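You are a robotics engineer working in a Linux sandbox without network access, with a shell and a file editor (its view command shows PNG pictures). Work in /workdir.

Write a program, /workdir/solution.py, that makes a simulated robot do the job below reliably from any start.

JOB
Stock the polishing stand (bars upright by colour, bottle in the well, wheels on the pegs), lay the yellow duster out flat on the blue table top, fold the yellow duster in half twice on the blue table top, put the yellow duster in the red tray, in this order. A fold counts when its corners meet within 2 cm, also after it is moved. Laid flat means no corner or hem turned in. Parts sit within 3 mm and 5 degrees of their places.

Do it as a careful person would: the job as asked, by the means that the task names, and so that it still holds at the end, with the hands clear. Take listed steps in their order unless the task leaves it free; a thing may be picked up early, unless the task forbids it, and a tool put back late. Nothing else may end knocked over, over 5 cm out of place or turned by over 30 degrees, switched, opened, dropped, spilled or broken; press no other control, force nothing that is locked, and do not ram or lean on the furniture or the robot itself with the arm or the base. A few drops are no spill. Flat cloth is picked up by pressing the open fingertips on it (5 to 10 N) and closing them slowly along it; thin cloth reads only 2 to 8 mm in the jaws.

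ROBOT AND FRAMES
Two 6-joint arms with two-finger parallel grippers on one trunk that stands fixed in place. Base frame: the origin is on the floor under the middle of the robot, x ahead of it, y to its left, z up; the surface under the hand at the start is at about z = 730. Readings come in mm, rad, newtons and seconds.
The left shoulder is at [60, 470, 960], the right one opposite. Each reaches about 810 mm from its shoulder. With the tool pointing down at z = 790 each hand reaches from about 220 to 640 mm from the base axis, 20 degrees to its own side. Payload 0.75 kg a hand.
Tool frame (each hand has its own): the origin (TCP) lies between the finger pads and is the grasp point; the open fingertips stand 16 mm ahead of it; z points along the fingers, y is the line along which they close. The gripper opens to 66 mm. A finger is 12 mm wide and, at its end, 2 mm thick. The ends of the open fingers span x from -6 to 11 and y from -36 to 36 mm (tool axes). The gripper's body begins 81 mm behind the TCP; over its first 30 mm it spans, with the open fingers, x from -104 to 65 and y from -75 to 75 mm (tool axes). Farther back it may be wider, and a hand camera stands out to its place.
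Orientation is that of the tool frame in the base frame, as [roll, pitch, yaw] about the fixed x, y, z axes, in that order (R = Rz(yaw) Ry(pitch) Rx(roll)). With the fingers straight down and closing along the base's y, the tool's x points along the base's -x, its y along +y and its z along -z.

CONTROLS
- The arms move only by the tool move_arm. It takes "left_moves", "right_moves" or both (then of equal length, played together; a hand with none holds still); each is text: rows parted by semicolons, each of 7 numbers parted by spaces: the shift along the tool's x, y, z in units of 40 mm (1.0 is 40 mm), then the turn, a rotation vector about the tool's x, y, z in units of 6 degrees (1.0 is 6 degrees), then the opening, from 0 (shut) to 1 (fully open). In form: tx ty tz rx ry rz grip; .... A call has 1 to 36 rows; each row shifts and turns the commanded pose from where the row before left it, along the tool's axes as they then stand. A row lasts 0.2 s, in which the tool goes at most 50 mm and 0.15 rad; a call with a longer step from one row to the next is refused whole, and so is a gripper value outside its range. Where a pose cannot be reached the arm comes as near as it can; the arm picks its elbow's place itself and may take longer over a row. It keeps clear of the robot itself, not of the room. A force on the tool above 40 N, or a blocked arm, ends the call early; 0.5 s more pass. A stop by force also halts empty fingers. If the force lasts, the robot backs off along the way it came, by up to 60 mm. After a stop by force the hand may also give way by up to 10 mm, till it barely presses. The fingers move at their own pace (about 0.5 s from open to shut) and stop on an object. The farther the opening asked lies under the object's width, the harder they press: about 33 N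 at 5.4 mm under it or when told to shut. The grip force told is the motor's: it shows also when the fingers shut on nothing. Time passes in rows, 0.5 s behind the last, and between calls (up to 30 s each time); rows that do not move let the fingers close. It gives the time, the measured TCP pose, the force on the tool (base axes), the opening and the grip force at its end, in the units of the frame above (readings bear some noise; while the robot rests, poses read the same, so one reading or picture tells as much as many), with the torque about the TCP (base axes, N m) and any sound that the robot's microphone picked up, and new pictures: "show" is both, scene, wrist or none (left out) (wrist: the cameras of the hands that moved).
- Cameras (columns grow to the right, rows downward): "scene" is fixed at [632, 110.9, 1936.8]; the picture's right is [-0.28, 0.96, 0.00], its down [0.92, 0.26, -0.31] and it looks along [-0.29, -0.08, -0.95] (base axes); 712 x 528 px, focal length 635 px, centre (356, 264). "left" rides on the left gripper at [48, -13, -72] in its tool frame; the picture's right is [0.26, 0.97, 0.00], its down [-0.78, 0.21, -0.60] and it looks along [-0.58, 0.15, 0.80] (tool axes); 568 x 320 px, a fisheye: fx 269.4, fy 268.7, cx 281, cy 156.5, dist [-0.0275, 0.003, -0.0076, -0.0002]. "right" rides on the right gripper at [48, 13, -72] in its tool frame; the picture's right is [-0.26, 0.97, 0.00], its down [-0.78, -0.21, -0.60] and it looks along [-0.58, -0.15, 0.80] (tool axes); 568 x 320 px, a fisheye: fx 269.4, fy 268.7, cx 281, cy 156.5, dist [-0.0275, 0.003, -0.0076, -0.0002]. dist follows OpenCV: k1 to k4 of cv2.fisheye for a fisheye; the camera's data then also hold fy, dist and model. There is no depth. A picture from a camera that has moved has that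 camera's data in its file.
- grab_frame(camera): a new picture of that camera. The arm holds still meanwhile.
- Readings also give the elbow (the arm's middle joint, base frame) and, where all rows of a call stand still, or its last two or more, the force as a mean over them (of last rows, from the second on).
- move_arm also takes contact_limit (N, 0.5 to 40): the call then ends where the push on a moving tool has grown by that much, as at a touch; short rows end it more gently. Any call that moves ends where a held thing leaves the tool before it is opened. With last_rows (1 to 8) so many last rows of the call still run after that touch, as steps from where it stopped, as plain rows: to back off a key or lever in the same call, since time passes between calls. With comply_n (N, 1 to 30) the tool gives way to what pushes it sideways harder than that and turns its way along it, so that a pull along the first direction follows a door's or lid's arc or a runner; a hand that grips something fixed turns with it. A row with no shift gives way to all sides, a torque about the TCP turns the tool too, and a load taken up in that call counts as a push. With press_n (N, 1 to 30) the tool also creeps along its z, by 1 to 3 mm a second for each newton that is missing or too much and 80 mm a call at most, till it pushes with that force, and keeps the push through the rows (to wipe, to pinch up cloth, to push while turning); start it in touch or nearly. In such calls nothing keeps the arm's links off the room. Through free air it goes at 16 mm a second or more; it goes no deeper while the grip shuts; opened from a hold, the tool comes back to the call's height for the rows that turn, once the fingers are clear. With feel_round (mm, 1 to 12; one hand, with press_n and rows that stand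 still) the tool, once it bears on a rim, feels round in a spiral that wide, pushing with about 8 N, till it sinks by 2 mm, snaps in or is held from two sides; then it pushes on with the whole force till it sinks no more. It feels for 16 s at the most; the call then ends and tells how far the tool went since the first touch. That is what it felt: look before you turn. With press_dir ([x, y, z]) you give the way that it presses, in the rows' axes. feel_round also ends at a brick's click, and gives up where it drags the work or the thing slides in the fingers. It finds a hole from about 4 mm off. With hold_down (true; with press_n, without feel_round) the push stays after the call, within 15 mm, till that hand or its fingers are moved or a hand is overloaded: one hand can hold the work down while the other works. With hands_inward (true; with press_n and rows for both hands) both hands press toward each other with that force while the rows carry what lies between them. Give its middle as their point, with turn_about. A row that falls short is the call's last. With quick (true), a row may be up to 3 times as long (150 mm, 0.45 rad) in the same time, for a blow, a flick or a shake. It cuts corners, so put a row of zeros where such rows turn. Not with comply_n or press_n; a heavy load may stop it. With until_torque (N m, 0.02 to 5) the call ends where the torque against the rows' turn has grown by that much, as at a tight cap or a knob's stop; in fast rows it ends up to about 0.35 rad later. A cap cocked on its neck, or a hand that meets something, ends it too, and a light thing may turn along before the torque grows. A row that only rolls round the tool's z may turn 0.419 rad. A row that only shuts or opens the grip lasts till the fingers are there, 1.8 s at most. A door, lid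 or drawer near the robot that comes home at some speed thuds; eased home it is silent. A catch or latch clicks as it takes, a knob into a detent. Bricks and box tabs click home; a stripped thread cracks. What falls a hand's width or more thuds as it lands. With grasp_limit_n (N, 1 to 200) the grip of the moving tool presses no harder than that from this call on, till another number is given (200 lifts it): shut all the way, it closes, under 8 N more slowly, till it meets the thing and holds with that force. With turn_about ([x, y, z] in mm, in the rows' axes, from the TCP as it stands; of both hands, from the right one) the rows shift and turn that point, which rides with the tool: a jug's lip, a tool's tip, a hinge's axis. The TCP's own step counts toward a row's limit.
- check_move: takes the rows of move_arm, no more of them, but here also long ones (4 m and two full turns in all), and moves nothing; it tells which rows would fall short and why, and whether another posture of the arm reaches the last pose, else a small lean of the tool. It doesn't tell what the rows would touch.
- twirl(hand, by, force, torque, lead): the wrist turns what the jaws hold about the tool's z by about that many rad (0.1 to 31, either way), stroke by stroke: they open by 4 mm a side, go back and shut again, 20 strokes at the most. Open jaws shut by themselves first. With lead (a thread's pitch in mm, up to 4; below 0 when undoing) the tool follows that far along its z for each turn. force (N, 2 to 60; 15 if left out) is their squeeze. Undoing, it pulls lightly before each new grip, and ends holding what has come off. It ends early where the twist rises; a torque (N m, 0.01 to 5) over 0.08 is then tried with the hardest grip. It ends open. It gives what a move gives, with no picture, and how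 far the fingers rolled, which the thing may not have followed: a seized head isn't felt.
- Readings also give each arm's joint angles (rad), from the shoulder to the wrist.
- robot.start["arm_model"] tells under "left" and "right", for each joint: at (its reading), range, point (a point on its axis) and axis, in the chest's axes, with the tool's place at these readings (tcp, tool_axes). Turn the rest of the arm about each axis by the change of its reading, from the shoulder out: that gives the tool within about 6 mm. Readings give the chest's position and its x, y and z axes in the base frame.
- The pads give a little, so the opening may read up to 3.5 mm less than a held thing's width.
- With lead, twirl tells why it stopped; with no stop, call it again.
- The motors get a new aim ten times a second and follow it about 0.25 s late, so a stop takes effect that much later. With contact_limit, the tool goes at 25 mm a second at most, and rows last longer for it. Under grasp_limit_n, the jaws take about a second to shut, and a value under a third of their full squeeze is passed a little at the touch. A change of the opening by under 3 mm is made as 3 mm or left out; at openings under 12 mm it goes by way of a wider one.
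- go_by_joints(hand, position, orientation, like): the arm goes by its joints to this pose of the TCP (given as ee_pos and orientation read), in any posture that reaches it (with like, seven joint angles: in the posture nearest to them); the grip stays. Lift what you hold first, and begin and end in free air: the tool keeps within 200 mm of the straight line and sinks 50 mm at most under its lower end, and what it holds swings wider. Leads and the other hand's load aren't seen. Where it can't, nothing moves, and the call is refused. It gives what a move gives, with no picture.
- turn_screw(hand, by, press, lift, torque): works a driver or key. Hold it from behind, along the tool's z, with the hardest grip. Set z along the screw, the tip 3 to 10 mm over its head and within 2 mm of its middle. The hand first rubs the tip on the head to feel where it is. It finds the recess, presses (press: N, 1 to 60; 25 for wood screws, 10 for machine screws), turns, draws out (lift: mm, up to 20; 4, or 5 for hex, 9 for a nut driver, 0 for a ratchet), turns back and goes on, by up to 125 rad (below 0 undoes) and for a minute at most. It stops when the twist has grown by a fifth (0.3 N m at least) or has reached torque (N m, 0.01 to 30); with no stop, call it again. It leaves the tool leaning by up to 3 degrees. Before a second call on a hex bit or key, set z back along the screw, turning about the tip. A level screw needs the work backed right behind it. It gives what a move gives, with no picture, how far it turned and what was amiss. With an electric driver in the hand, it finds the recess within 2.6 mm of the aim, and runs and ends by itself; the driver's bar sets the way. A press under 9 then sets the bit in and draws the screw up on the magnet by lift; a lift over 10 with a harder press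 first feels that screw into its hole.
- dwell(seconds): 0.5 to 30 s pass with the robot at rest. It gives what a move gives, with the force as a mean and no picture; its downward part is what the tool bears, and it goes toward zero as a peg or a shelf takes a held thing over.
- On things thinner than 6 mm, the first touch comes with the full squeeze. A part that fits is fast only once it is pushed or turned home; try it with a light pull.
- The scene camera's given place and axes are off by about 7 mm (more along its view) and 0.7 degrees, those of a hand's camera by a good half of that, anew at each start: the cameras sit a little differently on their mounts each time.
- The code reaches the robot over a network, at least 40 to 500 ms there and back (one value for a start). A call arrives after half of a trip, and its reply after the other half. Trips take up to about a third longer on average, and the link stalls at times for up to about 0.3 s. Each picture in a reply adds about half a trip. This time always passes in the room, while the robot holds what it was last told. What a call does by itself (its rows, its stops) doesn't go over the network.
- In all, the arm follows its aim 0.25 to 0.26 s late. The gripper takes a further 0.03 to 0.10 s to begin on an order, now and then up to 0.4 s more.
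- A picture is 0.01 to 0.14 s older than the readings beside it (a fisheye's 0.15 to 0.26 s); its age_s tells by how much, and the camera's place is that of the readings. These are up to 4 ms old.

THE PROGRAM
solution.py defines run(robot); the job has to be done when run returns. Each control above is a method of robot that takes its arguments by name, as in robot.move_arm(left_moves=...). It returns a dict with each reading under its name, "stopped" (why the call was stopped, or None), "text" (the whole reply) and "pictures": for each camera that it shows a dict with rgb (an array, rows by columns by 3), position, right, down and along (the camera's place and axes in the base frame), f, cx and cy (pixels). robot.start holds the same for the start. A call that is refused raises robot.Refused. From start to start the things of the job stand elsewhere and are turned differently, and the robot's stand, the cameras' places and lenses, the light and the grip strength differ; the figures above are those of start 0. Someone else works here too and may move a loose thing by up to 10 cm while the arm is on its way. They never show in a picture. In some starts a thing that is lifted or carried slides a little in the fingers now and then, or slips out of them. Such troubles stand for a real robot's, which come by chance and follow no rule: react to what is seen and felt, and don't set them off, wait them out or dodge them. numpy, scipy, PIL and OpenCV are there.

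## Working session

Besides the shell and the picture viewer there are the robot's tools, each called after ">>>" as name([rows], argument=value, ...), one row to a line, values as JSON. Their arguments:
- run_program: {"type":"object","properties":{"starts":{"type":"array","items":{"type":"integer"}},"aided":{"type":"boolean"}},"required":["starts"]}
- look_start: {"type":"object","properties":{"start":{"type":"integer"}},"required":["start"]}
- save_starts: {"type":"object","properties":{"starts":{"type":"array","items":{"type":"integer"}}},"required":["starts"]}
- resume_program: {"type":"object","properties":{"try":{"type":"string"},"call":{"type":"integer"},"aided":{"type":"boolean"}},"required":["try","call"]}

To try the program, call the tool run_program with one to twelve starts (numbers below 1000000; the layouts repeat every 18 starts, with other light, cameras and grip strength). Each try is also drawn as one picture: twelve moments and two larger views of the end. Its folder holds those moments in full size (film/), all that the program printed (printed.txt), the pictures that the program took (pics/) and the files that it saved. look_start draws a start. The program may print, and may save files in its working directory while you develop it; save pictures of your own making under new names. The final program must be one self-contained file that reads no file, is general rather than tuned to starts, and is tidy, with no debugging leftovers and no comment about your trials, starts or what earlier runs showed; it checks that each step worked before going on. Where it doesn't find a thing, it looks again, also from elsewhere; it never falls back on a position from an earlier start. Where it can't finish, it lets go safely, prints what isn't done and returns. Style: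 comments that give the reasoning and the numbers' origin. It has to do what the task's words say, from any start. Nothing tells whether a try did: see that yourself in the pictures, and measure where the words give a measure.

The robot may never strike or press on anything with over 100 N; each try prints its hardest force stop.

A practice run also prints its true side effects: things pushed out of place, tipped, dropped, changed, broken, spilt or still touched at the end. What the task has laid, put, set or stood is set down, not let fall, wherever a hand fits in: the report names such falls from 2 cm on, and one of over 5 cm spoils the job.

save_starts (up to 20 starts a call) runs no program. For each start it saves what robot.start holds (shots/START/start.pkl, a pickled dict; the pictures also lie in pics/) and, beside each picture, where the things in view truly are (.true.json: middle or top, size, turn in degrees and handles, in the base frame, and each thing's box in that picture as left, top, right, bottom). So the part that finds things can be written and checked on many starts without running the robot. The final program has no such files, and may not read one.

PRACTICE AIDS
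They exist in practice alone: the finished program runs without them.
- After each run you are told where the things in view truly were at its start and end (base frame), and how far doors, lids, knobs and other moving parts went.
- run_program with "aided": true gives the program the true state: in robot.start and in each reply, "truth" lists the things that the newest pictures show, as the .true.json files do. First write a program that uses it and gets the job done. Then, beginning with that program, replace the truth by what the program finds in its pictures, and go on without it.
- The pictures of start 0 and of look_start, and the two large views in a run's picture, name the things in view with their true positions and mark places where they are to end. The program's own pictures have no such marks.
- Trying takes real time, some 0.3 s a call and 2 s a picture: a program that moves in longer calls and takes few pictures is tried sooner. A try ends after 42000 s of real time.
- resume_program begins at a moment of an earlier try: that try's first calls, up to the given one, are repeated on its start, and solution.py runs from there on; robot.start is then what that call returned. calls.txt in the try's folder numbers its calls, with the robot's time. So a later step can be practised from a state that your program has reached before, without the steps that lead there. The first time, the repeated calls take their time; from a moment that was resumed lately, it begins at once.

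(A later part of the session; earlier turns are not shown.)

>>> run_program(starts=[3,7,8,14,17,5], aided=true)

```text
start 3: the program ran to its end; ended at 508 s after 241 calls; force stops 0; side effects: none; picture: runs/012_start3/film.png
truly, at the start (base frame, mm): compound bar middle [408.0, 40.0, 766.0], turned 84.0 degrees; compound bar middle [397.0, -142.0, 766.0], turned -137.0 degrees; compound bar middle [400.0, 148.0, 766.0], turned -72.0 degrees; felt wheel middle [334.0, 77.0, 739.0], turned -100.0 degrees; felt wheel middle [392.0, -36.0, 739.0], turned 82.0 degrees; felt wheel middle [315.0, -138.0, 739.0], turned 66.0 degrees; polish bottle middle [335.0, -211.0, 770.0], turned -3.0 degrees; yellow duster middle [527.0, 267.0, 745.0], its own corners [[549.0, 229.0, 731.0], [515.0, 124.0, 733.0], [478.0, 260.0, 764.0], [602.0, 371.0, 731.0]], 30% lying open; blue table top top [492.0, 230.0, 730.0], turned 90.0 degrees; red tray top [450.0, 525.0, 734.0], turned 90.0 degrees; red tray middle [450.0, 525.0, 742.0], turned -90.0 degrees
truly, at the end (base frame, mm): compound bar middle [562.0, 9.0, 774.0], turned 90.0 degrees; compound bar middle [562.0, -52.0, 774.0], turned 91.0 degrees; compound bar middle [562.0, -112.0, 774.0], turned -91.0 degrees; felt wheel middle [501.0, -164.0, 747.0], turned -136.0 degrees; felt wheel middle [500.0, -80.0, 747.0], turned 51.0 degrees; felt wheel middle [500.0, 5.0, 747.0], turned 106.0 degrees; polish bottle middle [561.0, -180.0, 778.0], turned -7.0 degrees; yellow duster middle [527.0, 267.0, 745.0], its own corners [[549.0, 229.0, 731.0], [515.0, 124.0, 733.0], [478.0, 260.0, 764.0], [602.0, 371.0, 731.0]], 30% lying open; blue table top top [492.0, 230.0, 730.0], turned 90.0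 degrees; red tray top [450.0, 525.0, 734.0], turned 90.0 degrees; brown spares box left back ear middle [322.0, -645.0, 731.0], turned to 0.0 degrees (shut 90.0, open 0.0); brown spares box left lid wing middle [332.0, -535.0, 731.0], turned to 0.0 degrees (shut 90.0, open 0.0); brown spares box left side middle [322.0, -757.0, 731.0], turned to 0.0 degrees (shut 90.0, open 0.0); brown spares box back wall middle [428.0, -645.0, 731.0], turned to -0.0 degrees (shut 90.0, open 0.0); brown spares box lid middle [428.0, -538.0, 731.0], turned to 0.0 degrees (shut 90.0, open 0.0); brown spares box middle [428.0, -757.0, 731.0], turned 0.0 degrees
truly, parts that move: brown spares box left back ear turns from 90 (shut) to 0 (open) degrees: 0 at the start, 0 to 0 on the way, 0 at the end; brown spares box left lid wing turns from 90 (shut) to 0 (open) degrees: 0 at the start, 0 to 0 on the way, 0 at the end; brown spares box left side turns from 90 (shut) to 0 (open) degrees: 0 at the start, 0 to 0 on the way, 0 at the end; brown spares box back wall turns from 90 (shut) to 0 (open) degrees: -0 at the start, -0 to -0 on the way, -0 at the end; brown spares box lid turns from 90 (shut) to 0 (open) degrees: 0 at the start, 0 to 0 on the way, 0 at the end; brown spares box lid flap turns from 90 (shut) to 0 (open) degrees: 0 at the start, 0 to 0 on the way, 0 at the end; brown spares box right lid wing turns from 90 (shut) to 0 (open) degrees: 0 at the start, 0 to 0 on the way, 0 at the end; brown spares box right back ear turns from 90 (shut) to 0 (open) degrees: 0 at the start, 0 to 0 on the way, 0 at the end

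start 7: the program ran to its end; ended at 367 s after 195 calls; force stops 0; side effects: none; picture: runs/012_start7/film.png
truly, at the start (base frame, mm): compound bar middle [200.0, -67.0, 766.0], turned -53.0 degrees; compound bar middle [324.0, -287.0, 766.0], turned -116.0 degrees; compound bar middle [327.0, -80.0, 766.0], turned -99.0 degrees; felt wheel middle [246.0, 30.0, 739.0], turned -53.0 degrees; felt wheel middle [318.0, -196.0, 739.0], turned 88.0 degrees; felt wheel middle [236.0, -333.0, 739.0], turned 119.0 degrees; polish bottle middle [335.0, -372.0, 770.0], turned 44.0 degrees; yellow duster middle [428.0, 96.0, 746.0], its own corners [[445.0, 62.0, 731.0], [417.0, -46.0, 733.0], [407.0, 166.0, 766.0], [493.0, 189.0, 731.0]], 31% lying open; blue table top top [393.0, 80.0, 730.0], turned 90.0 degrees; red tray top [350.0, 375.0, 734.0], turned 90.0 degrees; brown spares box lid flap middle [328.0, -587.0, 731.0], turned to 0.0 degrees (shut 90.0, open 0.0); brown spares box right lid wing middle [424.0, -685.0, 731.0], turned to 0.0 degrees (shut 90.0, open 0.0); red tray middle [350.0, 375.0, 742.0], turned -90.0 degrees; brown spares box lid middle [328.0, -688.0, 731.0], turned to 0.0 degrees (shut 90.0, open 0.0); brown spares box left lid wing middle [232.0, -685.0, 731.0], turned to 0.0 degrees (shut 90.0, open 0.0); brown spares box right back ear middle [434.0, -795.0, 731.0], turned to 0.0 degrees (shut 90.0, open 0.0)
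truly, at the end (base frame, mm): compound bar middle [463.0, -141.0, 774.0], turned -90.0 degrees; compound bar middle [462.0, -202.0, 774.0], turned -89.0 degrees; compound bar middle [461.0, -262.0, 774.0], turned -90.0 degrees; felt wheel middle [400.0, -230.0, 747.0], turned 135.0 degrees; felt wheel middle [400.0, -145.0, 747.0], turned 60.0 degrees; felt wheel middle [401.0, -314.0, 747.0], turned -95.0 degrees; polish bottle middle [460.0, -331.0, 778.0], turned 72.0 degrees; yellow duster middle [428.0, 96.0, 746.0], its own corners [[445.0, 62.0, 731.0], [417.0, -46.0, 733.0], [407.0, 166.0, 766.0], [493.0, 189.0, 731.0]], 31% lying open; blue table top top [393.0, 80.0, 730.0], turned 90.0 degrees; red tray top [350.0, 375.0, 734.0], turned 90.0 degrees; brown spares box left lid wing middle [232.0, -685.0, 731.0], turned to 0.0 degrees (shut 90.0, open 0.0); brown spares box lid flap middle [328.0, -587.0, 731.0], turned to 0.0 degrees (shut 90.0, open 0.0); brown spares box lid middle [328.0, -688.0, 731.0], turned to 0.0 degrees (shut 90.0, open 0.0); brown spares box right lid wing middle [424.0, -685.0, 731.0], turned to 0.0 degrees (shut 90.0, open 0.0); brown spares box back wall middle [328.0, -795.0, 731.0], turned to -0.0 degrees (shut 90.0, open 0.0); brown spares box left back ear middle [222.0, -795.0, 731.0], turned to 0.0 degrees (shut 90.0, open 0.0)
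truly, parts that move: brown spares box lid flap turns from 90 (shut) to 0 (open) degrees: 0 at the start, 0 to 0 on the way, 0 at the end; brown spares box right lid wing turns from 90 (shut) to 0 (open) degrees: 0 at the start, 0 to 0 on the way, 0 at the end; brown spares box lid turns from 90 (shut) to 0 (open) degrees: 0 at the start, 0 to 0 on the way, 0 at the end; brown spares box left lid wing turns from 90 (shut) to 0 (open) degrees: 0 at the start, 0 to 0 on the way, 0 at the end; brown spares box right back ear turns from 90 (shut) to 0 (open) degrees: 0 at the start, 0 to 0 on the way, 0 at the end; brown spares box left back ear turns from 90 (shut) to 0 (open) degrees: 0 at the start, 0 to 0 on the way, 0 at the end; brown spares box back wall turns from 90 (shut) to 0 (open) degrees: -0 at the start, -0 to -0 on the way, -0 at the end

start 8: the program ran to its end; ended at 380 s after 216 calls; force stops 0; side effects: none; picture: runs/012_start8/film.png
truly, at the start (base frame, mm): compound bar middle [299.0, -40.0, 766.0], turned -81.0 degrees; compound bar middle [442.0, -165.0, 766.0], turned 36.0 degrees; compound bar middle [427.0, -28.0, 766.0], turned -56.0 degrees; felt wheel middle [317.0, 35.0, 739.0], turned 20.0 degrees; felt wheel middle [316.0, -105.0, 739.0], turned 102.0 degrees; felt wheel middle [308.0, -229.0, 739.0], turned 75.0 degrees; polish bottle middle [445.0, -232.0, 770.0], turned 38.0 degrees; yellow duster middle [459.0, 188.0, 746.0], its own corners [[466.0, 164.0, 731.0], [401.0, 98.0, 770.0], [427.0, 219.0, 760.0], [536.0, 281.0, 731.0]], 31% lying open; blue table top top [492.0, 180.0, 730.0], turned 90.0 degrees; red tray top [450.0, 475.0, 734.0], turned 90.0 degrees; red tray middle [450.0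, 475.0, 742.0], turned -90.0 degrees
truly, at the end (base frame, mm): compound bar middle [563.0, -41.0, 774.0], turned -90.0 degrees; compound bar middle [562.0, -102.0, 774.0], turned -90.0 degrees; compound bar middle [563.0, -161.0, 774.0], turned -90.0 degrees; felt wheel middle [500.0, -130.0, 747.0], turned -34.0 degrees; felt wheel middle [500.0, -214.0, 747.0], turned 57.0 degrees; felt wheel middle [500.0, -46.0, 747.0], turned 37.0 degrees; polish bottle middle [561.0, -229.0, 778.0], turned 61.0 degrees; yellow duster middle [459.0, 188.0, 746.0], its own corners [[466.0, 164.0, 731.0], [401.0, 98.0, 770.0], [427.0, 219.0, 760.0], [536.0, 281.0, 731.0]], 31% lying open; blue table top top [492.0, 180.0, 730.0], turned 90.0 degrees; red tray top [450.0, 475.0, 734.0], turned 90.0 degrees; brown spares box left back ear middle [322.0, -695.0, 731.0], turned to 0.0 degrees (shut 90.0, open 0.0); brown spares box left lid wing middle [332.0, -585.0, 731.0], turned to 0.0 degrees (shut 90.0, open 0.0); white tray middle [192.0, 782.0, 740.0], turned 0.0 degrees; brown spares box lid middle [428.0, -588.0, 731.0], turned to 0.0 degrees (shut 90.0, open 0.0); brown spares box back wall middle [428.0, -695.0, 731.0], turned to -0.0 degrees (shut 90.0, open 0.0); brown spares box left side middle [322.0, -807.0, 731.0], turned to 0.0 degrees (shut 90.0, open 0.0)
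truly, parts that move: brown spares box left back ear turns from 90 (shut) to 0 (open) degrees: 0 at the start, 0 to 0 on the way, 0 at the end; brown spares box left lid wing turns from 90 (shut) to 0 (open) degrees: 0 at the start, 0 to 0 on the way, 0 at the end; brown spares box lid turns from 90 (shut) to 0 (open) degrees: 0 at the start, 0 to 0 on the way, 0 at the end; brown spares box back wall turns from 90 (shut) to 0 (open) degrees: -0 at the start, -0 to -0 on the way, -0 at the end; brown spares box left side turns from 90 (shut) to 0 (open) degrees: 0 at the start, 0 to 0 on the way, 0 at the end; brown spares box lid flap turns from 90 (shut) to 0 (open) degrees: 0 at the start, 0 to 0 on the way, 0 at the end; brown spares box right lid wing turns from 90 (shut) to 0 (open) degrees: 0 at the start, 0 to 0 on the way, 0 at the end; brown spares box left front ear turns from 90 (shut) to 0 (open) degrees: -0 at the start, -0 to -0 on the way, -0 at the end

start 14: the program ran to its end; ended at 337 s after 197 calls; force stops 0; side effects: none; picture: runs/012_start14/film.png
truly, at the start (base frame, mm): compound bar middle [445.0, 32.0, 766.0], turned 137.0 degrees; compound bar middle [444.0, -128.0, 766.0], turned -6.0 degrees; compound bar middle [417.0, -54.0, 766.0], turned -107.0 degrees; felt wheel middle [330.0, 157.0, 739.0], turned -156.0 degrees; felt wheel middle [351.0, -107.0, 739.0], turned -137.0 degrees; felt wheel middle [327.0, -242.0, 739.0], turned 165.0 degrees; polish bottle middle [398.0, -195.0, 770.0], turned 3.0 degrees; yellow duster middle [512.0, 187.0, 750.0], its own corners [[528.0, 154.0, 734.0], [502.0, 55.0, 733.0], [471.0, 214.0, 771.0], [568.0, 287.0, 731.0]], 30% lying open; blue table top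 top [493.0, 180.0, 730.0], turned 90.0 degrees; red tray top [450.0, 475.0, 734.0], turned 90.0 degrees; red tray middle [450.0, 475.0, 742.0], turned -90.0 degrees
truly, at the end (base frame, mm): compound bar middle [562.0, -42.0, 774.0], turned 90.0 degrees; compound bar middle [563.0, -102.0, 774.0], turned 90.0 degrees; compound bar middle [563.0, -162.0, 774.0], turned -90.0 degrees; felt wheel middle [500.0, -214.0, 747.0], turned 135.0 degrees; felt wheel middle [500.0, -46.0, 747.0], turned -153.0 degrees; felt wheel middle [500.0, -130.0, 747.0], turned 140.0 degrees; polish bottle middle [560.0, -230.0, 778.0], turned 20.0 degrees; yellow duster middle [512.0, 187.0, 750.0], its own corners [[528.0, 154.0, 734.0], [502.0, 55.0, 733.0], [471.0, 214.0, 771.0], [568.0, 287.0, 731.0]], 30% lying open; blue table top top [493.0, 180.0, 730.0], turned 90.0 degrees; red tray top [450.0, 475.0, 734.0], turned 90.0 degrees; brown spares box left back ear middle [322.0, -695.0, 731.0], turned to 0.0 degrees (shut 90.0, open 0.0); brown spares box left lid wing middle [332.0, -585.0, 731.0], turned to 0.0 degrees (shut 90.0, open 0.0); brown spares box lid middle [428.0, -588.0, 731.0], turned to 0.0 degrees (shut 90.0, open 0.0); brown spares box back wall middle [428.0, -695.0, 731.0], turned to -0.0 degrees (shut 90.0, open 0.0); brown spares box left side middle [321.0, -807.0, 731.0], turned to 0.0 degrees (shut 90.0, open 0.0); white tray middle [192.0, 782.0, 740.0], turned 0.0 degrees
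truly, parts that move: brown spares box left back ear turns from 90 (shut) to 0 (open) degrees: 0 at the start, 0 to 0 on the way, 0 at the end; brown spares box left lid wing turns from 90 (shut) to 0 (open) degrees: 0 at the start, 0 to 0 on the way, 0 at the end; brown spares box lid turns from 90 (shut) to 0 (open) degrees: 0 at the start, 0 to 0 on the way, 0 at the end; brown spares box back wall turns from 90 (shut) to 0 (open) degrees: -0 at the start, -0 to -0 on the way, -0 at the end; brown spares box left side turns from 90 (shut) to 0 (open) degrees: 0 at the start, 0 to 0 on the way, 0 at the end; brown spares box lid flap turns from 90 (shut) to 0 (open) degrees: 0 at the start, 0 to 0 on the way, 0 at the end; brown spares box right lid wing turns from 90 (shut) to 0 (open) degrees: 0 at the start, 0 to 0 on the way, 0 at the end

start 17: the program ran to its end; ended at 642 s after 311 calls; force stops 0; side effects: none; picture: runs/012_start17/film.png
truly, at the start (base frame, mm): compound bar middle [407.0, -51.0, 766.0], turned -80.0 degrees; compound bar middle [421.0, -119.0, 766.0], turned -76.0 degrees; compound bar middle [377.0, 6.0, 766.0], turned -104.0 degrees; felt wheel middle [392.0, 130.0, 739.0], turned 67.0 degrees; felt wheel middle [311.0, -42.0, 739.0], turned -116.0 degrees; felt wheel middle [343.0, -187.0, 739.0], turned 129.0 degrees; polish bottle middle [435.0, -209.0, 770.0], turned -18.0 degrees; yellow duster middle [508.0, 230.0, 747.0], its own corners [[535.0, 212.0, 731.0], [530.0, 92.0, 731.0], [436.0, 221.0, 767.0], [556.0, 346.0, 731.0]], 30% lying open; blue table top top [493.0, 230.0, 730.0], turned 90.0 degrees; red tray top [450.0, 525.0, 734.0], turned 90.0 degrees; red tray middle [450.0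, 525.0, 742.0], turned -90.0 degrees
truly, at the end (base frame, mm): compound bar middle [562.0, 9.0, 774.0], turned 90.0 degrees; compound bar middle [562.0, -52.0, 774.0], turned -90.0 degrees; compound bar middle [562.0, -112.0, 774.0], turned -91.0 degrees; felt wheel middle [500.0, -163.0, 747.0], turned 5.0 degrees; felt wheel middle [500.0, 4.0, 747.0], turned -81.0 degrees; felt wheel middle [501.0, -80.0, 747.0], turned 100.0 degrees; polish bottle middle [561.0, -179.0, 778.0], turned -1.0 degrees; yellow duster middle [508.0, 230.0, 747.0], its own corners [[535.0, 212.0, 731.0], [530.0, 92.0, 731.0], [436.0, 221.0, 767.0], [556.0, 346.0, 731.0]], 30% lying open; blue table top top [493.0, 230.0, 730.0], turned 90.0 degrees; red tray top [450.0, 525.0, 734.0], turned 90.0 degrees; brown spares box left back ear middle [322.0, -645.0, 731.0], turned to 0.0 degrees (shut 90.0, open 0.0); brown spares box left lid wing middle [332.0, -535.0, 731.0], turned to 0.0 degrees (shut 90.0, open 0.0); brown spares box left side middle [321.0, -757.0, 731.0], turned to 0.0 degrees (shut 90.0, open 0.0); brown spares box back wall middle [428.0, -645.0, 731.0], turned to -0.0 degrees (shut 90.0, open 0.0); brown spares box lid middle [428.0, -538.0, 731.0], turned to 0.0 degrees (shut 90.0, open 0.0); brown spares box middle [428.0, -757.0, 731.0], turned 0.0 degrees
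truly, parts that move: brown spares box left back ear turns from 90 (shut) to 0 (open) degrees: 0 at the start, 0 to 0 on the way, 0 at the end; brown spares box left lid wing turns from 90 (shut) to 0 (open) degrees: 0 at the start, 0 to 0 on the way, 0 at the end; brown spares box left side turns from 90 (shut) to 0 (open) degrees: 0 at the start, 0 to 0 on the way, 0 at the end; brown spares box back wall turns from 90 (shut) to 0 (open) degrees: -0 at the start, -0 to -0 on the way, -0 at the end; brown spares box lid turns from 90 (shut) to 0 (open) degrees: 0 at the start, 0 to 0 on the way, 0 at the end; brown spares box lid flap turns from 90 (shut) to 0 (open) degrees: 0 at the start, 0 to 0 on the way, 0 at the end; brown spares box right lid wing turns from 90 (shut) to 0 (open) degrees: 0 at the start, 0 to 0 on the way, 0 at the end; brown spares box front wall turns from 90 (shut) to 0 (open) degrees: -0 at the start, -0 to -0 on the way, -0 at the end

start 5: the program ran to its end; ended at 353 s after 182 calls; force stops 0; side effects: none; picture: runs/012_start5/film.png
truly, at the start (base frame, mm): compound bar middle [318.0, -245.0, 766.0], turned -79.0 degrees; compound bar middle [332.0, -351.0, 766.0], turned 146.0 degrees; compound bar middle [345.0, -90.0, 766.0], turned 83.0 degrees; felt wheel middle [267.0, -38.0, 739.0], turned -105.0 degrees; felt wheel middle [268.0, -180.0, 739.0], turned -95.0 degrees; felt wheel middle [254.0, -360.0, 739.0], turned 106.0 degrees; polish bottle middle [379.0, -293.0, 770.0], turned -7.0 degrees; yellow duster middle [478.0, 50.0, 744.0], its own corners [[484.0, 11.0, 731.0], [457.0, -85.0, 732.0], [430.0, 81.0, 763.0], [550.0, 176.0, 731.0]], 30% lying open; blue table top top [442.0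, 30.0, 730.0], turned 90.0 degrees; red tray top [400.0, 325.0, 734.0], turned 90.0 degrees; red tray middle [400.0, 325.0, 742.0], turned -90.0 degrees
truly, at the end (base frame, mm): compound bar middle [511.0, -192.0, 774.0], turned -90.0 degrees; compound bar middle [512.0, -252.0, 774.0], turned -90.0 degrees; compound bar middle [512.0, -311.0, 774.0], turned 90.0 degrees; felt wheel middle [450.0, -364.0, 747.0], turned -87.0 degrees; felt wheel middle [450.0, -279.0, 747.0], turned -91.0 degrees; felt wheel middle [450.0, -196.0, 747.0], turned 92.0 degrees; polish bottle middle [511.0, -379.0, 778.0], turned 24.0 degrees; yellow duster middle [478.0, 50.0, 744.0], its own corners [[484.0, 11.0, 731.0], [457.0, -85.0, 732.0], [430.0, 81.0, 763.0], [550.0, 176.0, 731.0]], 30% lying open; blue table top top [442.0, 30.0, 730.0], turned 90.0 degrees; red tray top [400.0, 325.0, 734.0], turned 90.0 degrees; brown spares box left lid wing middle [282.0, -735.0, 731.0], turned to 0.0 degrees (shut 90.0, open 0.0); brown spares box lid flap middle [378.0, -636.0, 731.0], turned to 0.0 degrees (shut 90.0, open 0.0); brown spares box lid middle [378.0, -738.0, 731.0], turned to 0.0 degrees (shut 90.0, open 0.0); white tray middle [142.0, 632.0, 740.0], turned 0.0 degrees; brown spares box left back ear middle [272.0, -845.0, 731.0], turned to 0.0 degrees (shut 90.0, open 0.0); clothes brush middle [152.0, 820.0, 778.0], turned 14.0 degrees
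truly, parts that move: brown spares box left lid wing turns from 90 (shut) to 0 (open) degrees: 0 at the start, 0 to 0 on the way, 0 at the end; brown spares box lid flap turns from 90 (shut) to 0 (open) degrees: 0 at the start, 0 to 0 on the way, 0 at the end; brown spares box lid turns from 90 (shut) to 0 (open) degrees: 0 at the start, 0 to 0 on the way, 0 at the end; brown spares box left back ear turns from 90 (shut) to 0 (open) degrees: 0 at the start, 0 to 0 on the way, 0 at the end; brown spares box right lid wing turns from 90 (shut) to 0 (open) degrees: 0 at the start, 0 to 0 on the way, 0 at the end; brown spares box back wall turns from 90 (shut) to 0 (open) degrees: -0 at the start, -0 to -0 on the way, -0 at the end
```

```bash
cd /workdir; grep -h "PLAN\|not seen\|dropped\|Trace\|feel_round" runs/012_start17/out.txt | cut -c1-130; echo; for s in 3 5 7 8 14 17; do echo -n "$s: "; grep -c PLAN runs/012_start$s/out.txt; grep -h "CHECKPOINT" runs/012_start$s/out.txt; done; echo; grep -h "tracked" runs/012_start*/out.txt | awk '{print $5,$6,$7}' | sort -k2 -n | head -12;  grep -h "tracked" runs/012_start*/out.txt | awk '{print $5,$6,$7}' | sort -k3 -n | head -8; grep -h " held " runs/012_start*/out.txt | cut -c1-120 | sort -k5 -n | head -12
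```

```text
[28 68s 77w] PLAN brown [410.2 -53.7 766. ] left lean 16.00 width 22.00 direct False
[36 88s 88w] dropped
[39 95s 93w] PLAN brown [408.7 -54.3 766. ] left lean 16.00 width 22.00 direct False
[57 128s 123w] PLAN brown [302.2 227.1 766. ] left lean 50.00 width 34.00 direct True
[79 167s 156w] PLAN green [ 424.3 -121.5  766. ] right lean 48.00 width 34.00 direct True
[97 220s 200w] pushed {'press_n': 5, 'feel_round': 4} [-0.5  3.5 14.4] [8.4 9.3 6.6]
[107 239s 218w] pushed {'press_n': 5, 'feel_round': 4} [-0.2 -1.9  4. ] [-4.  -6.3  0.6]
[113 246s 224w] PLAN blue [379.2   3.8 766. ] right lean 24.00 width 22.00 direct True
[130 286s 257w] pushed {'press_n': 5, 'feel_round': 4} [-1.1 -8.1 14.5] [-7.2 -3.6  0.2]
[146 310s 280w] PLAN blue [ 518.5 -138.5  766. ] right lean 24.00 width 22.00 direct True
[150 318s 286w] pick: not seen or turned blue [0. 0. 1.]
[154 325s 292w] PLAN blue [ 518.6 -138.5  766. ] right lean 24.00 width 22.00 direct True
[158 333s 297w] pick: not seen or turned blue [0. 0. 1.]
[162 340s 303w] PLAN blue [ 518.5 -138.5  766. ] right lean 24.00 width 22.00 direct True
[166 348s 309w] pick: not seen or turned blue [0. 0. 1.]
[170 355s 314w] PLAN blue [ 518.7 -138.5  766. ] right lean 24.00 width 22.00 direct True
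[187 398s 353w] pushed {'press_n': 5, 'feel_round': 4} [ 5.2  2.7 18. ] [-11.6  -7.3   5.9]
[197 418s 372w] pushed {'press_n': 5, 'feel_round': 4} [-0.2 -1.1  3.3] [-12.   -5.5  -0.1]
[203 426s 395w] PLAN red [ 448.1 -211.2  746. ] right lean 42.00 width 32.00 direct True
[205 448s 407w] pick: not seen or turned red [0. 0. 1.]
[207 449s 410w] PLAN red [ 438.  -212.4  770. ] right lean 8.00 width 32.00 direct True
[224 492s 449w] pushed {'press_n': 5, 'feel_round': 4} [ 5.4  9.1 18.8] [-9.  -6.3  6.3]
[238 509s 467w] PLAN grey [314.3 -44.4 739. ] left lean 24.00 width 50.00 direct True
[243 524s 476w] pick: not seen or turned grey [0. 0. 0.]
[245 526s 479w] PLAN grey [368.2 -66.9 739. ] left lean 24.00 width 50.00 direct True
[266 557s 505w] PLAN grey [ 346.8 -189.7  739. ] right lean 8.00 width 50.00 direct True
[284 598s 536w] pushed {'press_n': 5, 'feel_round': 4} [ 1.  -0.3 -1.2] [-4.4 -3.5  0.7]
[289 602s 541w] PLAN grey [394.6 127.  739. ] right lean 31.00 width 50.00 direct True
[311 642s 572w] Traceback (most recent call last):

3: 12
[26 70s 72w] CHECKPOINT 
[241 507s 448w] CHECKPOINT 
5: 7
[26 71s 64w] CHECKPOINT 
[182 352s 319w] CHECKPOINT 
7: 8
[22 61s 61w] CHECKPOINT 
[195 367s 327w] CHECKPOINT 
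8: 9
[26 65s 72w] CHECKPOINT 
[216 380s 355w] CHECKPOINT 
14: 10
[26 68s 72w] CHECKPOINT 
[197 337s 315w] CHECKPOINT 
17: 15
[26 68s 73w] CHECKPOINT 
[311 642s 572w] CHECKPOINT 

grey 0.00 0.03
blue 0.30 0.00
red 0.32 0.98
red 0.39 0.58
blue 0.42 0.75
blue 0.42 0.94
blue 0.43 0.93
blue 0.43 0.97
grey 0.45 0.97
grey 0.45 0.97
grey 0.45 0.98
blue 0.46 0.93
blue 0.30 0.00
grey 0.00 0.03
red 0.56 0.54
red 0.60 0.54
red 0.65 0.54
red 0.39 0.58
red 0.89 0.59
red 0.92 0.59
[107 239s 218w] STOP stopped in row 3 (right hand): it sank and bears again, or is held fro
[130 286s 257w] STOP stopped in row 3 (right hand): it sank and bears again, or is held fro
[132 263s 239w] STOP stopped in row 3 (right hand): it sank and bears again, or is held fro
[136 244s 231w] STOP stopped in row 3 (right hand): it sank and bears again, or is held fro
[145 268s 243w] STOP stopped in row 3 (right hand): it sank and bears again, or is held fro
[145 323s 290w] STOP stopped in row 3 (right hand): it sank and bears again, or is held fro
[154 304s 277w] STOP stopped in row 3 (right hand): it sank and bears again, or is held fro
[167 309s 290w] STOP stopped in row 3 (right hand): it sank and bears again, or is held fro
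[167 360s 323w] STOP stopped in row 3 (right hand): it sank and bears again, or is held fro
[176 343s 312w] STOP stopped in row 3 (right hand): it sank and bears again, or is held fro
[189 345s 324w] STOP stopped in row 3 (right hand): it sank and bears again, or is held fro
[189 354s 319w] STOP stopped in row 3 (right hand): it sank and bears again, or is held fro
```

```bash
cd /workdir && sed -n '/^\[28 /,/^\[240 /p' runs/012_start17/out.txt | grep -v "aim shift\|TEXT\|STOP" | cut -c1-150; tail -7 runs/012_start17/out.txt | cut -c1-200
```

```text
[28 68s 77w] PLAN brown [410.2 -53.7 766. ] left lean 16.00 width 22.00 direct False
[30 78s 81w] pick: seen brown 0.91 [-0.7 -1.6  0. ] 0.10
[32 81s 83w] tracked brown 0.64 0.85 [ 0.2 -0.3  0. ]
[32 81s 83w] pick: seen brown 0.64 [ 0.2 -0.3  0. ] -0.21
[35 86s 86w] pick: shut 21.20 22.00 [0.3 0.  0.8]
[36 88s 88w] dropped
[39 95s 93w] PLAN brown [408.7 -54.3 766. ] left lean 16.00 width 22.00 direct False
[41 102s 100w] pick: seen brown 0.88 [-0.5 -1.6  0. ] 0.32
[43 104s 103w] tracked brown 0.70 0.83 [ 0.3 -0.2  0. ]
[43 104s 103w] pick: seen brown 0.70 [ 0.3 -0.2  0. ] -0.23
[46 110s 106w] pick: shut 21.20 22.00 [-0.2  0.1  0.2]
[49 116s 113w] held 0.90 (array([-0.9,  0.1,  1.4]), array([0.1, 0.6, 0.3]))
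[52 121s 117w] entry [-1.1  0.5  4.4]
[53 123s 118w] pushed {'press_n': 4} [-0.4 -0.2 -1.4] [ 0.3  1.7 10.7]
[57 128s 123w] PLAN brown [302.2 227.1 766. ] left lean 50.00 width 34.00 direct True
[59 133s 128w] tracked brown 0.84 0.92 [-3.4  2.5  0. ]
[59 133s 128w] pick: seen brown 0.84 [-3.4  2.5  0. ] 0.17
[61 135s 130w] tracked brown 0.83 0.93 [-0.5 -0.2  0. ]
[61 135s 130w] pick: seen brown 0.83 [-0.5 -0.2  0. ] 0.81
[64 141s 133w] pick: shut 33.20 34.00 [-2.2  0.3  0.3]
[68 152s 144w] held 0.94 (array([-0.5,  0.3, -1.2]), array([ 0.2,  1.6, -0.1]))
[68 152s 144w] stand shift 198 231 [-0.3  0.1 -0. ] [0.1 0.1 0. ]
[73 159s 149w] entry [-0.2  1.1  2.8]
[74 162s 151w] pushed {'press_n': 4} [0.8 1.  0.8] [-7.8 10.9  6.7]
[78 167s 155w] tracked brown 0.77 0.79 [2.1 0.7 0. ]
[79 167s 156w] PLAN green [ 424.3 -121.5  766. ] right lean 48.00 width 34.00 direct True
[82 182s 165w] pick: seen green 0.95 [-0.2 -0.6  0. ] -0.24
[84 184s 167w] tracked green 0.65 0.90 [ 0.1 -0.6  0. ]
[84 184s 167w] pick: seen green 0.65 [ 0.1 -0.6  0. ] -1.81
[87 190s 170w] pick: shut 33.50 34.00 [ 0.7 -0.4  1.5]
[90 194s 175w] held 0.95 (array([-1.8,  0.1,  1.7]), array([ 0.7,  0.2, -0.7]))
[90 194s 175w] stand shift 197 206 [ 0.6  0.4 -0.1] [ 0.  -0.1 -0.1]
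[95 200s 181w] entry [-1.1  1.1  3.6]
[96 203s 183w] pushed {'press_n': 4} [ 0.6  4.4 15.4] [-5.  -5.3  5.3]
[97 220s 200w] pushed {'press_n': 5, 'feel_round': 4} [-0.5  3.5 14.4] [8.4 9.3 6.6]
[100 224s 204w] held 0.80 (array([ 4. ,  1.1, -5.9]), array([-0.1,  0.1,  0.5]))
[100 224s 204w] stand shift 142 145 [ 0.7  0.5 -0.1] [-0.1 -0.1 -0. ]
[105 231s 210w] entry [ 1.2 -0.2  4.3]
[106 234s 213w] pushed {'press_n': 4} [ 1.6 -0.  21.5] [-3.5 -2.5  6.9]
[107 239s 218w] pushed {'press_n': 5, 'feel_round': 4} [-0.2 -1.9  4. ] [-4.  -6.3  0.6]
[108 241s 219w] pushed {'press_n': 10} [ 1.8 -1.   3.8] [-9.8 -8.9 12.3]
[112 246s 223w] tracked green 0.56 0.89 [0.4 0.3 0. ]
[113 246s 224w] PLAN blue [379.2   3.8 766. ] right lean 24.00 width 22.00 direct True
[115 252s 228w] pick: seen blue 0.97 [ 0.4 -0.1  0. ] -1.92
[117 254s 230w] tracked blue 0.69 0.93 [-0.1  0.6  0. ]
[117 254s 230w] pick: seen blue 0.69 [-0.1  0.6  0. ] -0.69
[120 259s 233w] pick: shut 21.20 22.00 [ 1.  -0.3  0.6]
[123 264s 238w] held 0.68 (array([ 1.8,  1.8, -3.4]), array([-1. ,  1.8,  1. ]))
[123 264s 238w] stand shift 81 103 [ 0.1 -0.6  0. ] [-0. -0.  0.]
[128 271s 244w] entry [ 0.  -0.2  4.3]
[129 274s 246w] pushed {'press_n': 4} [-0.1  0.7 19.9] [-7.5 -4.1  5.2]
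[130 286s 257w] pushed {'press_n': 5, 'feel_round': 4} [-1.1 -8.1 14.5] [-7.2 -3.6  0.2]
[133 289s 261w] held 0.83 (array([-5.9, -0.6,  3.1]), array([  2.2, -18.9,  -0.5]))
[133 289s 261w] stand shift 94 121 [ 0.1 -0.7 -0.1] [ 0. -0.  0.]
[138 296s 268w] entry [-36.6 -21.9 -23.9]
[139 298s 270w] pushed {'press_n': 4} [-37.  -22.1  -5.3] [-8.8 -4.9  3.7]
[143 304s 275w] tracked blue 0.30 0.00 [ 0.1 -4.5  0. ]
[146 310s 280w] PLAN blue [ 518.5 -138.5  766. ] right lean 24.00 width 22.00 direct True
[148 315s 284w] pick: seen blue 0.80 [ 3.5 13.8  0. ] 8.66
[150 318s 286w] tracked blue 0.42 0.94 [-4.1 -4.7  0. ]
[150 318s 286w] pick: not seen or turned blue [0. 0. 1.]
[154 325s 292w] PLAN blue [ 518.6 -138.5  766. ] right lean 24.00 width 22.00 direct True
[156 330s 295w] pick: seen blue 0.88 [2.5 8.5 0. ] 5.46
[158 333s 297w] tracked blue 0.43 0.97 [-2.  1.  0.]
[158 333s 297w] pick: not seen or turned blue [0. 0. 1.]
[162 340s 303w] PLAN blue [ 518.5 -138.5  766. ] right lean 24.00 width 22.00 direct True
[164 345s 307w] pick: seen blue 0.88 [2.3 8.8 0. ] 6.02
[166 348s 309w] tracked blue 0.47 0.96 [-2.2  0.8  0. ]
[166 348s 309w] pick: not seen or turned blue [0. 0. 1.]
[170 355s 314w] PLAN blue [ 518.7 -138.5  766. ] right lean 24.00 width 22.00 direct True
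[172 360s 318w] pick: seen blue 0.86 [2.  8.8 0. ] 5.27
[174 363s 320w] tracked blue 0.58 0.97 [-1.3  0.6  0. ]
[174 363s 320w] pick: seen blue 0.58 [-1.3  0.6  0. ] -0.68
[177 368s 323w] pick: shut 21.20 22.00 [ 0.6  0.2 -1. ]
[180 372s 327w] held 0.81 (array([  2.7,   0.4, -10.6]), array([ 1.2, -1.5,  0.7]))
[180 372s 327w] stand shift 78 105 [-0.2 -0.3 -0. ] [-0. -0.  0.]
[185 378s 333w] entry [-0.8 -0.2  2. ]
[186 381s 336w] pushed {'press_n': 4} [ 5.6  2.5 18.5] [ 0.5 -0.6  8.2]
[187 398s 353w] pushed {'press_n': 5, 'feel_round': 4} [ 5.2  2.7 18. ] [-11.6  -7.3   5.9]
[190 401s 356w] held 0.86 (array([ 2.5,  1.5, -3.7]), array([0.2, 1.2, 0.8]))
[190 401s 356w] stand shift 72 92 [-0.1 -0.7 -0.3] [-0.1 -0.   0.1]
[195 408s 362w] entry [ 0.1 -1.3  0.9]
[196 411s 364w] pushed {'press_n': 4} [ 0.7 -1.4 19. ] [-2.6 -1.4  5.8]
[197 418s 372w] pushed {'press_n': 5, 'feel_round': 4} [-0.2 -1.1  3.3] [-12.   -5.5  -0.1]
[198 420s 374w] pushed {'press_n': 10} [ 0.8 -0.6  2.4] [-19.5 -13.8  13.7]
[202 426s 378w] tracked blue 0.59 0.91 [-0.  -0.5  0. ]
[203 426s 395w] PLAN red [ 448.1 -211.2  746. ] right lean 42.00 width 32.00 direct True
[205 448s 407w] tracked red 0.32 0.98 [ 6.2 -3.   0. ]
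[205 448s 407w] pick: not seen or turned red [0. 0. 1.]
[207 449s 410w] PLAN red [ 438.  -212.4  770. ] right lean 8.00 width 32.00 direct True
[209 454s 413w] pick: seen red 0.84 [0.4 1.1 0. ] 0.00
[211 456s 415w] tracked red 0.84 0.66 [0.1 0.2 0. ]
[211 456s 415w] pick: seen red 0.84 [0.1 0.2 0. ] 0.00
[214 462s 418w] pick: shut 30.30 32.00 [2.5 0.3 0.7]
[217 466s 423w] held 0.77 (array([-0.2, -0. , -0.8]), array([ 0.2, -0.3, -0. ]))
[217 466s 423w] stand shift 99 115 [ 0.5 -0.  -0.1] [-0.2 -0.   0.1]
[222 472s 429w] entry [1.  0.8 6. ]
[223 475s 431w] pushed {'press_n': 4} [ 8.   5.5 19. ] [-1.3 -0.4  8.5]
[224 492s 449w] pushed {'press_n': 5, 'feel_round': 4} [ 5.4  9.1 18.8] [-9.  -6.3  6.3]
[227 495s 452w] held 0.83 (array([-0.2, -0. , -0.5]), array([ 0.3, -1.3, -0. ]))
[227 495s 452w] stand shift 99 114 [ 0.3  0.  -0.1] [-0.2 -0.   0. ]
[232 501s 458w] entry [-0.4 -0.1  1.8]
[233 504s 461w] pushed {'press_n': 4} [1.5 0.5 0.4] [-9.7 -5.9  9. ]
[237 509s 465w] tracked red 0.76 0.63 [ 0.7 -0.2  0. ]
[238 509s 467w] PLAN grey [314.3 -44.4 739. ] left lean 24.00 width 50.00 direct True
[241 521s 473w] pick: seen grey 0.89 [-1.4  0.7  0. ] 0.00
[243 524s 476w] tracked grey 0.00 0.03 [-0.  0.  0.]
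[243 524s 476w] pick: not seen or turned grey [0. 0. 0.]
[245 526s 479w] PLAN grey [368.2 -66.9 739. ] left lean 24.00 width 50.00 direct True
[247 529s 481w] pick: seen grey 0.91 [-0.8  0.5  0. ] 0.00
[249 532s 483w] tracked grey 0.74 0.93 [ 0.3 -0.3  0. ]
[249 532s 483w] pick: seen grey 0.74 [ 0.3 -0.3  0. ] -0.00
[252 537s 486w] pick: shut 49.00 50.00 [ 0.2 -0.4  0.7]
[255 541s 491w] held 0.66 (array([-0.7,  0.1,  0.8]), array([-0.3, -1.2,  0.1]))
[255 541s 491w] stand shift 80 80 [-0.   0.7 -1. ] [0.1 0.  0. ]
[260 548s 496w] entry [-0.1  0.2  2.6]
[261 551s 500w] pushed {'press_n': 4} [ 0.6 -1.  -1. ] [-2.   2.7  9.4]
[265 557s 504w] tracked grey 0.72 1.00 [-1.1 -0.5  0. ]
[266 557s 505w] PLAN grey [ 346.8 -189.7  739. ] right lean 8.00 width 50.00 direct True
[269 567s 512w] pick: seen grey 0.95 [-0.7 -0.   0. ] -0.00
[271 570s 514w] tracked grey 0.79 0.98 [-0.4 -0.2  0. ]
[271 570s 514w] pick: seen grey 0.79 [-0.4 -0.2  0. ] 0.00
[274 575s 517w] pick: shut 48.80 50.00 [1.1 0.3 0.1]
[277 580s 522w] held 0.67 (array([-1.6, -0.2,  1.2]), array([ 0. , -0.6, -0. ]))
[277 580s 522w] stand shift 87 91 [ 0.   0.1 -0.5] [-0.   0.  -0.1]
[282 586s 526w] entry [1.  0.1 2.9]
[283 589s 529w] pushed {'press_n': 4} [ 2.5  1.2 27.6] [-5.7 -3.9  5.4]
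[284 598s 536w] pushed {'press_n': 5, 'feel_round': 4} [ 1.  -0.3 -1.2] [-4.4 -3.5  0.7]
[288 602s 540w] tracked grey 0.67 1.00 [-0.1 -0.2  0. ]
[289 602s 541w] PLAN grey [394.6 127.  739. ] right lean 31.00 width 50.00 direct True
[291 607s 544w] pick: seen grey 0.87 [-0.8 -1.2  0. ] 0.00
[293 610s 546w] tracked grey 0.66 0.95 [1.3 1.3 0. ]
[293 610s 546w] pick: seen grey 0.66 [1.3 1.3 0. ] 0.00
[296 615s 549w] pick: shut 48.80 50.00 [-0.5  2.8  1. ]
[299 621s 555w] held 0.65 (array([-0.6, -0. , -0.4]), array([ 0.5, -1. , -0.3]))
[299 621s 555w] stand shift 49 52 [ 0.1  0.  -0.6] [-0.1  0.   0. ]
[304 628s 561w] entry [0.  0.3 3.7]
[305 632s 564w] pushed {'press_n': 4} [-0.7  0.9 -0.3] [-7.  -5.7  9.1]
[309 637s 569w] tracked grey 0.65 1.00 [-1.5  1.4  0. ]
[311 642s 572w] TRUE compound bar [33.9 91.3 44. ] 90.00 0
[311 642s 572w] TRUE compound bar [33.7 30.3 44. ] -90.00 0
[311 642s 572w] TRUE compound bar [ 33.6 -29.7  44. ] -91.00 0
[311 642s 572w] TRUE felt wheel [-28.5 -80.6  17. ] 5.00 0
[311 642s 572w] TRUE felt wheel [-28.1  86.4  17. ] -81.00 0
[311 642s 572w] TRUE felt wheel [-27.3   2.4  17. ] 100.00 0
[311 642s 572w] TRUE polish bottle [ 32.5 -96.7  48. ] -1.00 0
[311 642s 572w] CHECKPOINT 
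[311 642s 572w] Traceback (most recent call last):
  File "solution.py", line 1528, in run
    checkpoint(w)
    ~~~~~~~~~~^^^
  File "solution.py", line 1493, in checkpoint
    _P(open('ck%03d.pkl' % _STATE['n'], 'wb')).dump(dict(w=d, arms={a.name: a.__dict__ for a in w.arms}, n=_STATE['n'], truth=w.robot.truth))
    ~~~~~~~~~~~~~~~~~~~~~~~~~~~~~~~~~~~~~~~~~~~~~~~^^^^^^^^^^^^^^^^^^^^^^^^^^^^^^^^^^^^^^^^^^^^^^^^^^^^^^^^^^^^^^^^^^^^^^^^^^^^^^^^^^^^^^^^^^
_pickle.PicklingError: Can't pickle <class '<run_path>.Part'>: import of module '<run_path>' failed

    checkpoint(w)
    ~~~~~~~~~~^^^
  File "solution.py", line 1493, in checkpoint
    _P(open('ck%03d.pkl' % _STATE['n'], 'wb')).dump(dict(w=d, arms={a.name: a.__dict__ for a in w.arms}, n=_STATE['n'], truth=w.robot.truth))
    ~~~~~~~~~~~~~~~~~~~~~~~~~~~~~~~~~~~~~~~~~~~~~~~^^^^^^^^^^^^^^^^^^^^^^^^^^^^^^^^^^^^^^^^^^^^^^^^^^^^^^^^^^^^^^^^^^^^^^^^^^^^^^^^^^^^^^^^^^
_pickle.PicklingError: Can't pickle <class '<run_path>.Part'>: import of module '<run_path>' failed
```

```bash
cd /workdir && for s in 3 5 7 8 14; do echo == $s; grep -h "PLAN\|entry\|pushed\|dropped\|not seen" runs/012_start$s/out.txt | sed 's/^\[[0-9]* [0-9]*s [0-9]*w\] //; s/pushed {.press_n.: /p/; s/, .feel_round.: 4/F/; s/width.*direct//; s/  */ /g' | awk '{ if ($1=="PLAN") printf "\n"; printf "%s | ", $0}' | sed 's/\] \[[^]]*\]/]/g' | cut -c1-330; echo; done
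```

```text
== 3

PLAN brown [406.6 40.6 766. ] left lean 42.00 True | entry [-1.7 1.4 2.8] | p4} [-0.3 -1.4 17.6] | p5F} [-2.9 1.8 0.4] | 
PLAN green [ 396.5 -140.7 766. ] right lean 48.00 True | entry [0. 0.1 1.7] | p4} [ 1.7 -0.2 -1.9] | 
PLAN blue [399.2 148.7 766. ] left lean 0.00 False | pick: not seen or turned blue [0. 0. 1.] | 
PLAN blue [399.2 148.8 766. ] left lean 0.00 False | dropped | 
PLAN blue [399.4 146.9 766. ] left lean 0.00 False | pick: not seen or turned blue [0. 0. 1.] | 
PLAN blue [399.4 146.9 766. ] left lean 0.00 False | pick: not seen or turned blue [0. 0. 1.] | 
PLAN blue [399.5 147. 766. ] left lean 0.00 False | entry [0.7 0.5 5.1] | p4} [ 0.5 0.7 -2.8] | 
PLAN blue [298.1 190.7 766. ] right lean 42.00 True | entry [-1.5 1.3 2.4] | p4} [ 0.6 -0.2 13.3] | p5F} [-1.6 -0.2 -3.3] | 
PLAN red [ 334.6 -211.5 770. ] right lean 8.00 True | entry [ 0.3 -0.4 3.2] | p4} [ 2.9 0.8 16.6] | p5F} [2.8 0.5 0.2] | 
PLAN grey [ 315.2 -137.4 739. ] left lean 31.00 True | entry [-0.2 -1.7 3.3] | p4} [ 0.5 -1.7 27. ] | p5F} [-0.1 0.2 -1.1] | 
PLAN grey [389.3 -33. 739. ] right lean 8.00 True | entry [0.1 0.3 3.4] | p4} [ 1.1 0.7 26.8] | p5F} [ 0.2 -0.4 -0.8] | 
PLAN grey [333.5 77.2 739. ] right lean 16.00 True | entry [-0.6 0.3 2.3] | p4} [ 0.4 1.2 11.2] | p10} [ 1.2 1.4 -1.3] | 

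== 5

PLAN brown [ 322.5 -242.1 766. ] right lean 0.00 True | entry [0.6 0. 3.6] | p4} [ 5.6 2.6 16.2] | p5F} [ 0.7 -1.8 -1.6] | 
PLAN green [ 338.6 -348.6 766. ] right lean 0.00 True | entry [-0.9 0.1 1.8] | p4} [ 0. 1.2 -1.3] | 
PLAN blue [349.9 -86.1 766. ] right lean 0.00 True | entry [1. 1.7 4.5] | p4} [ 1.3 1.8 16.2] | p5F} [ 1.6 1.5 -0.3] | 
PLAN red [ 385.2 -289.4 770. ] right lean 0.00 True | entry [-0.4 -0.5 2.9] | p4} [0.7 1. 2.7] | p10} [1.9 0.7 1.9] | 
PLAN grey [ 260. -358. 739.] right lean 12.00 True | entry [ 2. -0.3 4. ] | p4} [ 2.2 -0.2 27.9] | p5F} [ 0.2 -1.1 -0.8] | 
PLAN grey [ 272.6 -177.8 739. ] right lean 0.00 True | entry [1.3 1.8 4.4] | p4} [ 1.5 1.8 27.5] | p5F} [ 0.2 0.7 -1.3] | 
PLAN grey [270.2 -35.4 739. ] right lean 0.00 True | entry [-0.6 -0.9 1.2] | p4} [ 0.7 0.7 25.8] | p5F} [ 0.6 1.2 -1.5] | 

== 7

PLAN brown [199.9 -67.7 766. ] left lean 12.00 False | entry [-1. 1.8 3.2] | p4} [ 0.5 0.5 -2.3] | 
PLAN brown [284. 160. 766.] right lean 31.00 True | entry [ 0.5 -0.1 3. ] | p4} [1.1 1.6 0.3] | 
PLAN green [ 322.6 -287.5 766. ] right lean 0.00 True | entry [0.9 1.1 5.4] | p4} [ 0.3 1.3 18.1] | p5F} [-1.3 -0. 0.6] | 
PLAN blue [326.9 -80.2 766. ] right lean 0.00 True | entry [-0.7 0.5 3.2] | p4} [-0.3 0.4 -0.6] | 
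PLAN red [ 332.6 -373. 770. ] right lean 0.00 True | entry [-0.5 -0.6 2.3] | p4} [ 0.5 -0.2 2.3] | 
PLAN grey [ 318.2 -196.6 739. ] right lean 0.00 True | entry [-0.3 0.1 2.5] | p4} [ 0.5 -0.2 26.3] | p5F} [ 0.3 -0.8 -1. ] | 
PLAN grey [246.9 30.1 739. ] right lean 16.00 True | entry [-1.2 -1.2 2.7] | p4} [-0.6 -0.6 6.8] | p10} [ 0.2 -0.5 -1. ] | 
PLAN grey [ 235.7 -332.9 739. ] right lean 24.00 True | entry [ 1.1 -0.1 4.2] | p4} [ 0.4 0.4 26.5] | p5F} [-0.1 1.1 -1.1] | 

== 8

PLAN brown [297.5 -39.8 766. ] right lean 36.00 True | entry [-0.4 -0.2 3.7] | p4} [1.7 0.5 0.3] | 
PLAN green [ 441.9 -162.6 766. ] right lean 0.00 False | entry [-0.5 -0.4 4.5] | p4} [-0. 0.2 -1.1] | 
PLAN green [ 379.5 -178.5 766. ] right lean 24.00 True | entry [0.7 0.2 5.5] | p4} [ 2.1 0.7 18. ] | p5F} [-0.4 1.3 16.3] | entry [0.4 0.1 3.5] | p4} [ 2.5 2.2 17.6] | p5F} [-2.8 0.8 -0.1] | 
PLAN blue [426.4 -26.5 766. ] right lean 16.00 True | pick: not seen or turned blue [0. 0. 1.] | 
PLAN blue [426.4 -26.5 766. ] right lean 16.00 True | entry [ 0.9 -0.6 3.9] | p4} [1. 2. 3.8] | p10} [1.2 1.9 3.6] | 
PLAN red [ 444.8 -230.6 770. ] right lean 0.00 True | entry [-0.6 0.4 1.6] | p4} [-0.4 0.5 1.4] | 
PLAN grey [ 308.1 -228.5 739. ] right lean 8.00 True | entry [ 0.7 -1.8 -0.3] | p4} [ 1.7 -0.6 25.4] | p5F} [ 1.2 -0.9 0.4] | 
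PLAN grey [314.6 36.1 739. ] right lean 8.00 True | entry [ 0.7 -0.3 4. ] | p4} [ 0.8 0.5 27.2] | p5F} [-0.5 0.5 -0.6] | 
PLAN grey [ 314.6 -104.4 739. ] right lean 0.00 True | entry [-0.1 -0.4 3.6] | p4} [0.3 0.5 0.3] | 

== 14

PLAN brown [443.9 30. 766. ] right lean 31.00 True | entry [-0.9 0.1 2.8] | p4} [ 1.4 1.4 17.6] | p5F} [-1.7 -2.1 1. ] | 
PLAN green [ 442.2 -130.6 766. ] right lean 24.00 True | entry [ 0.1 -0.3 4.9] | p4} [ 0.7 2.2 -0.4] | 
PLAN blue [416. -56.3 766. ] right lean 8.00 True | entry [-0.2 -0.8 1.9] | p4} [ 1.1 1.7 -1.4] | 
PLAN red [ 395.5 -198. 770. ] right lean 0.00 True | entry [-1.7 -0.3 -0.9] | p4} [-0. 0. 1.1] | 
PLAN grey [330.3 155. 739. ] right lean 31.00 True | pick: not seen or turned grey [0. 0. 0.] | 
PLAN grey [ 349.6 -109.6 739. ] right lean 16.00 True | entry [ 0.2 -0.2 2.9] | p4} [ 0.4 -0.3 27.2] | p5F} [-0.1 -1.5 0.3] | 
PLAN grey [330.3 155. 739. ] right lean 31.00 True | pick: not seen or turned grey [0. 0. 0.] | 
PLAN grey [ 325.3 -244.1 739. ] right lean 0.00 True | entry [-0.9 -0.3 1. ] | p4} [ 1.8 0.6 -1.1] | 
PLAN grey [330.3 155. 739. ] right lean 31.00 True | pick: not seen or turned grey [0. 0. 0.] | 
PLAN grey [330.3 155. 739. ] right lean 31.00 True | entry [-0.7 -0.4 2.1] | p4} [ 2.1 0. 25.7] | p5F} [ 3.1 0.4 -1.7] | 
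```

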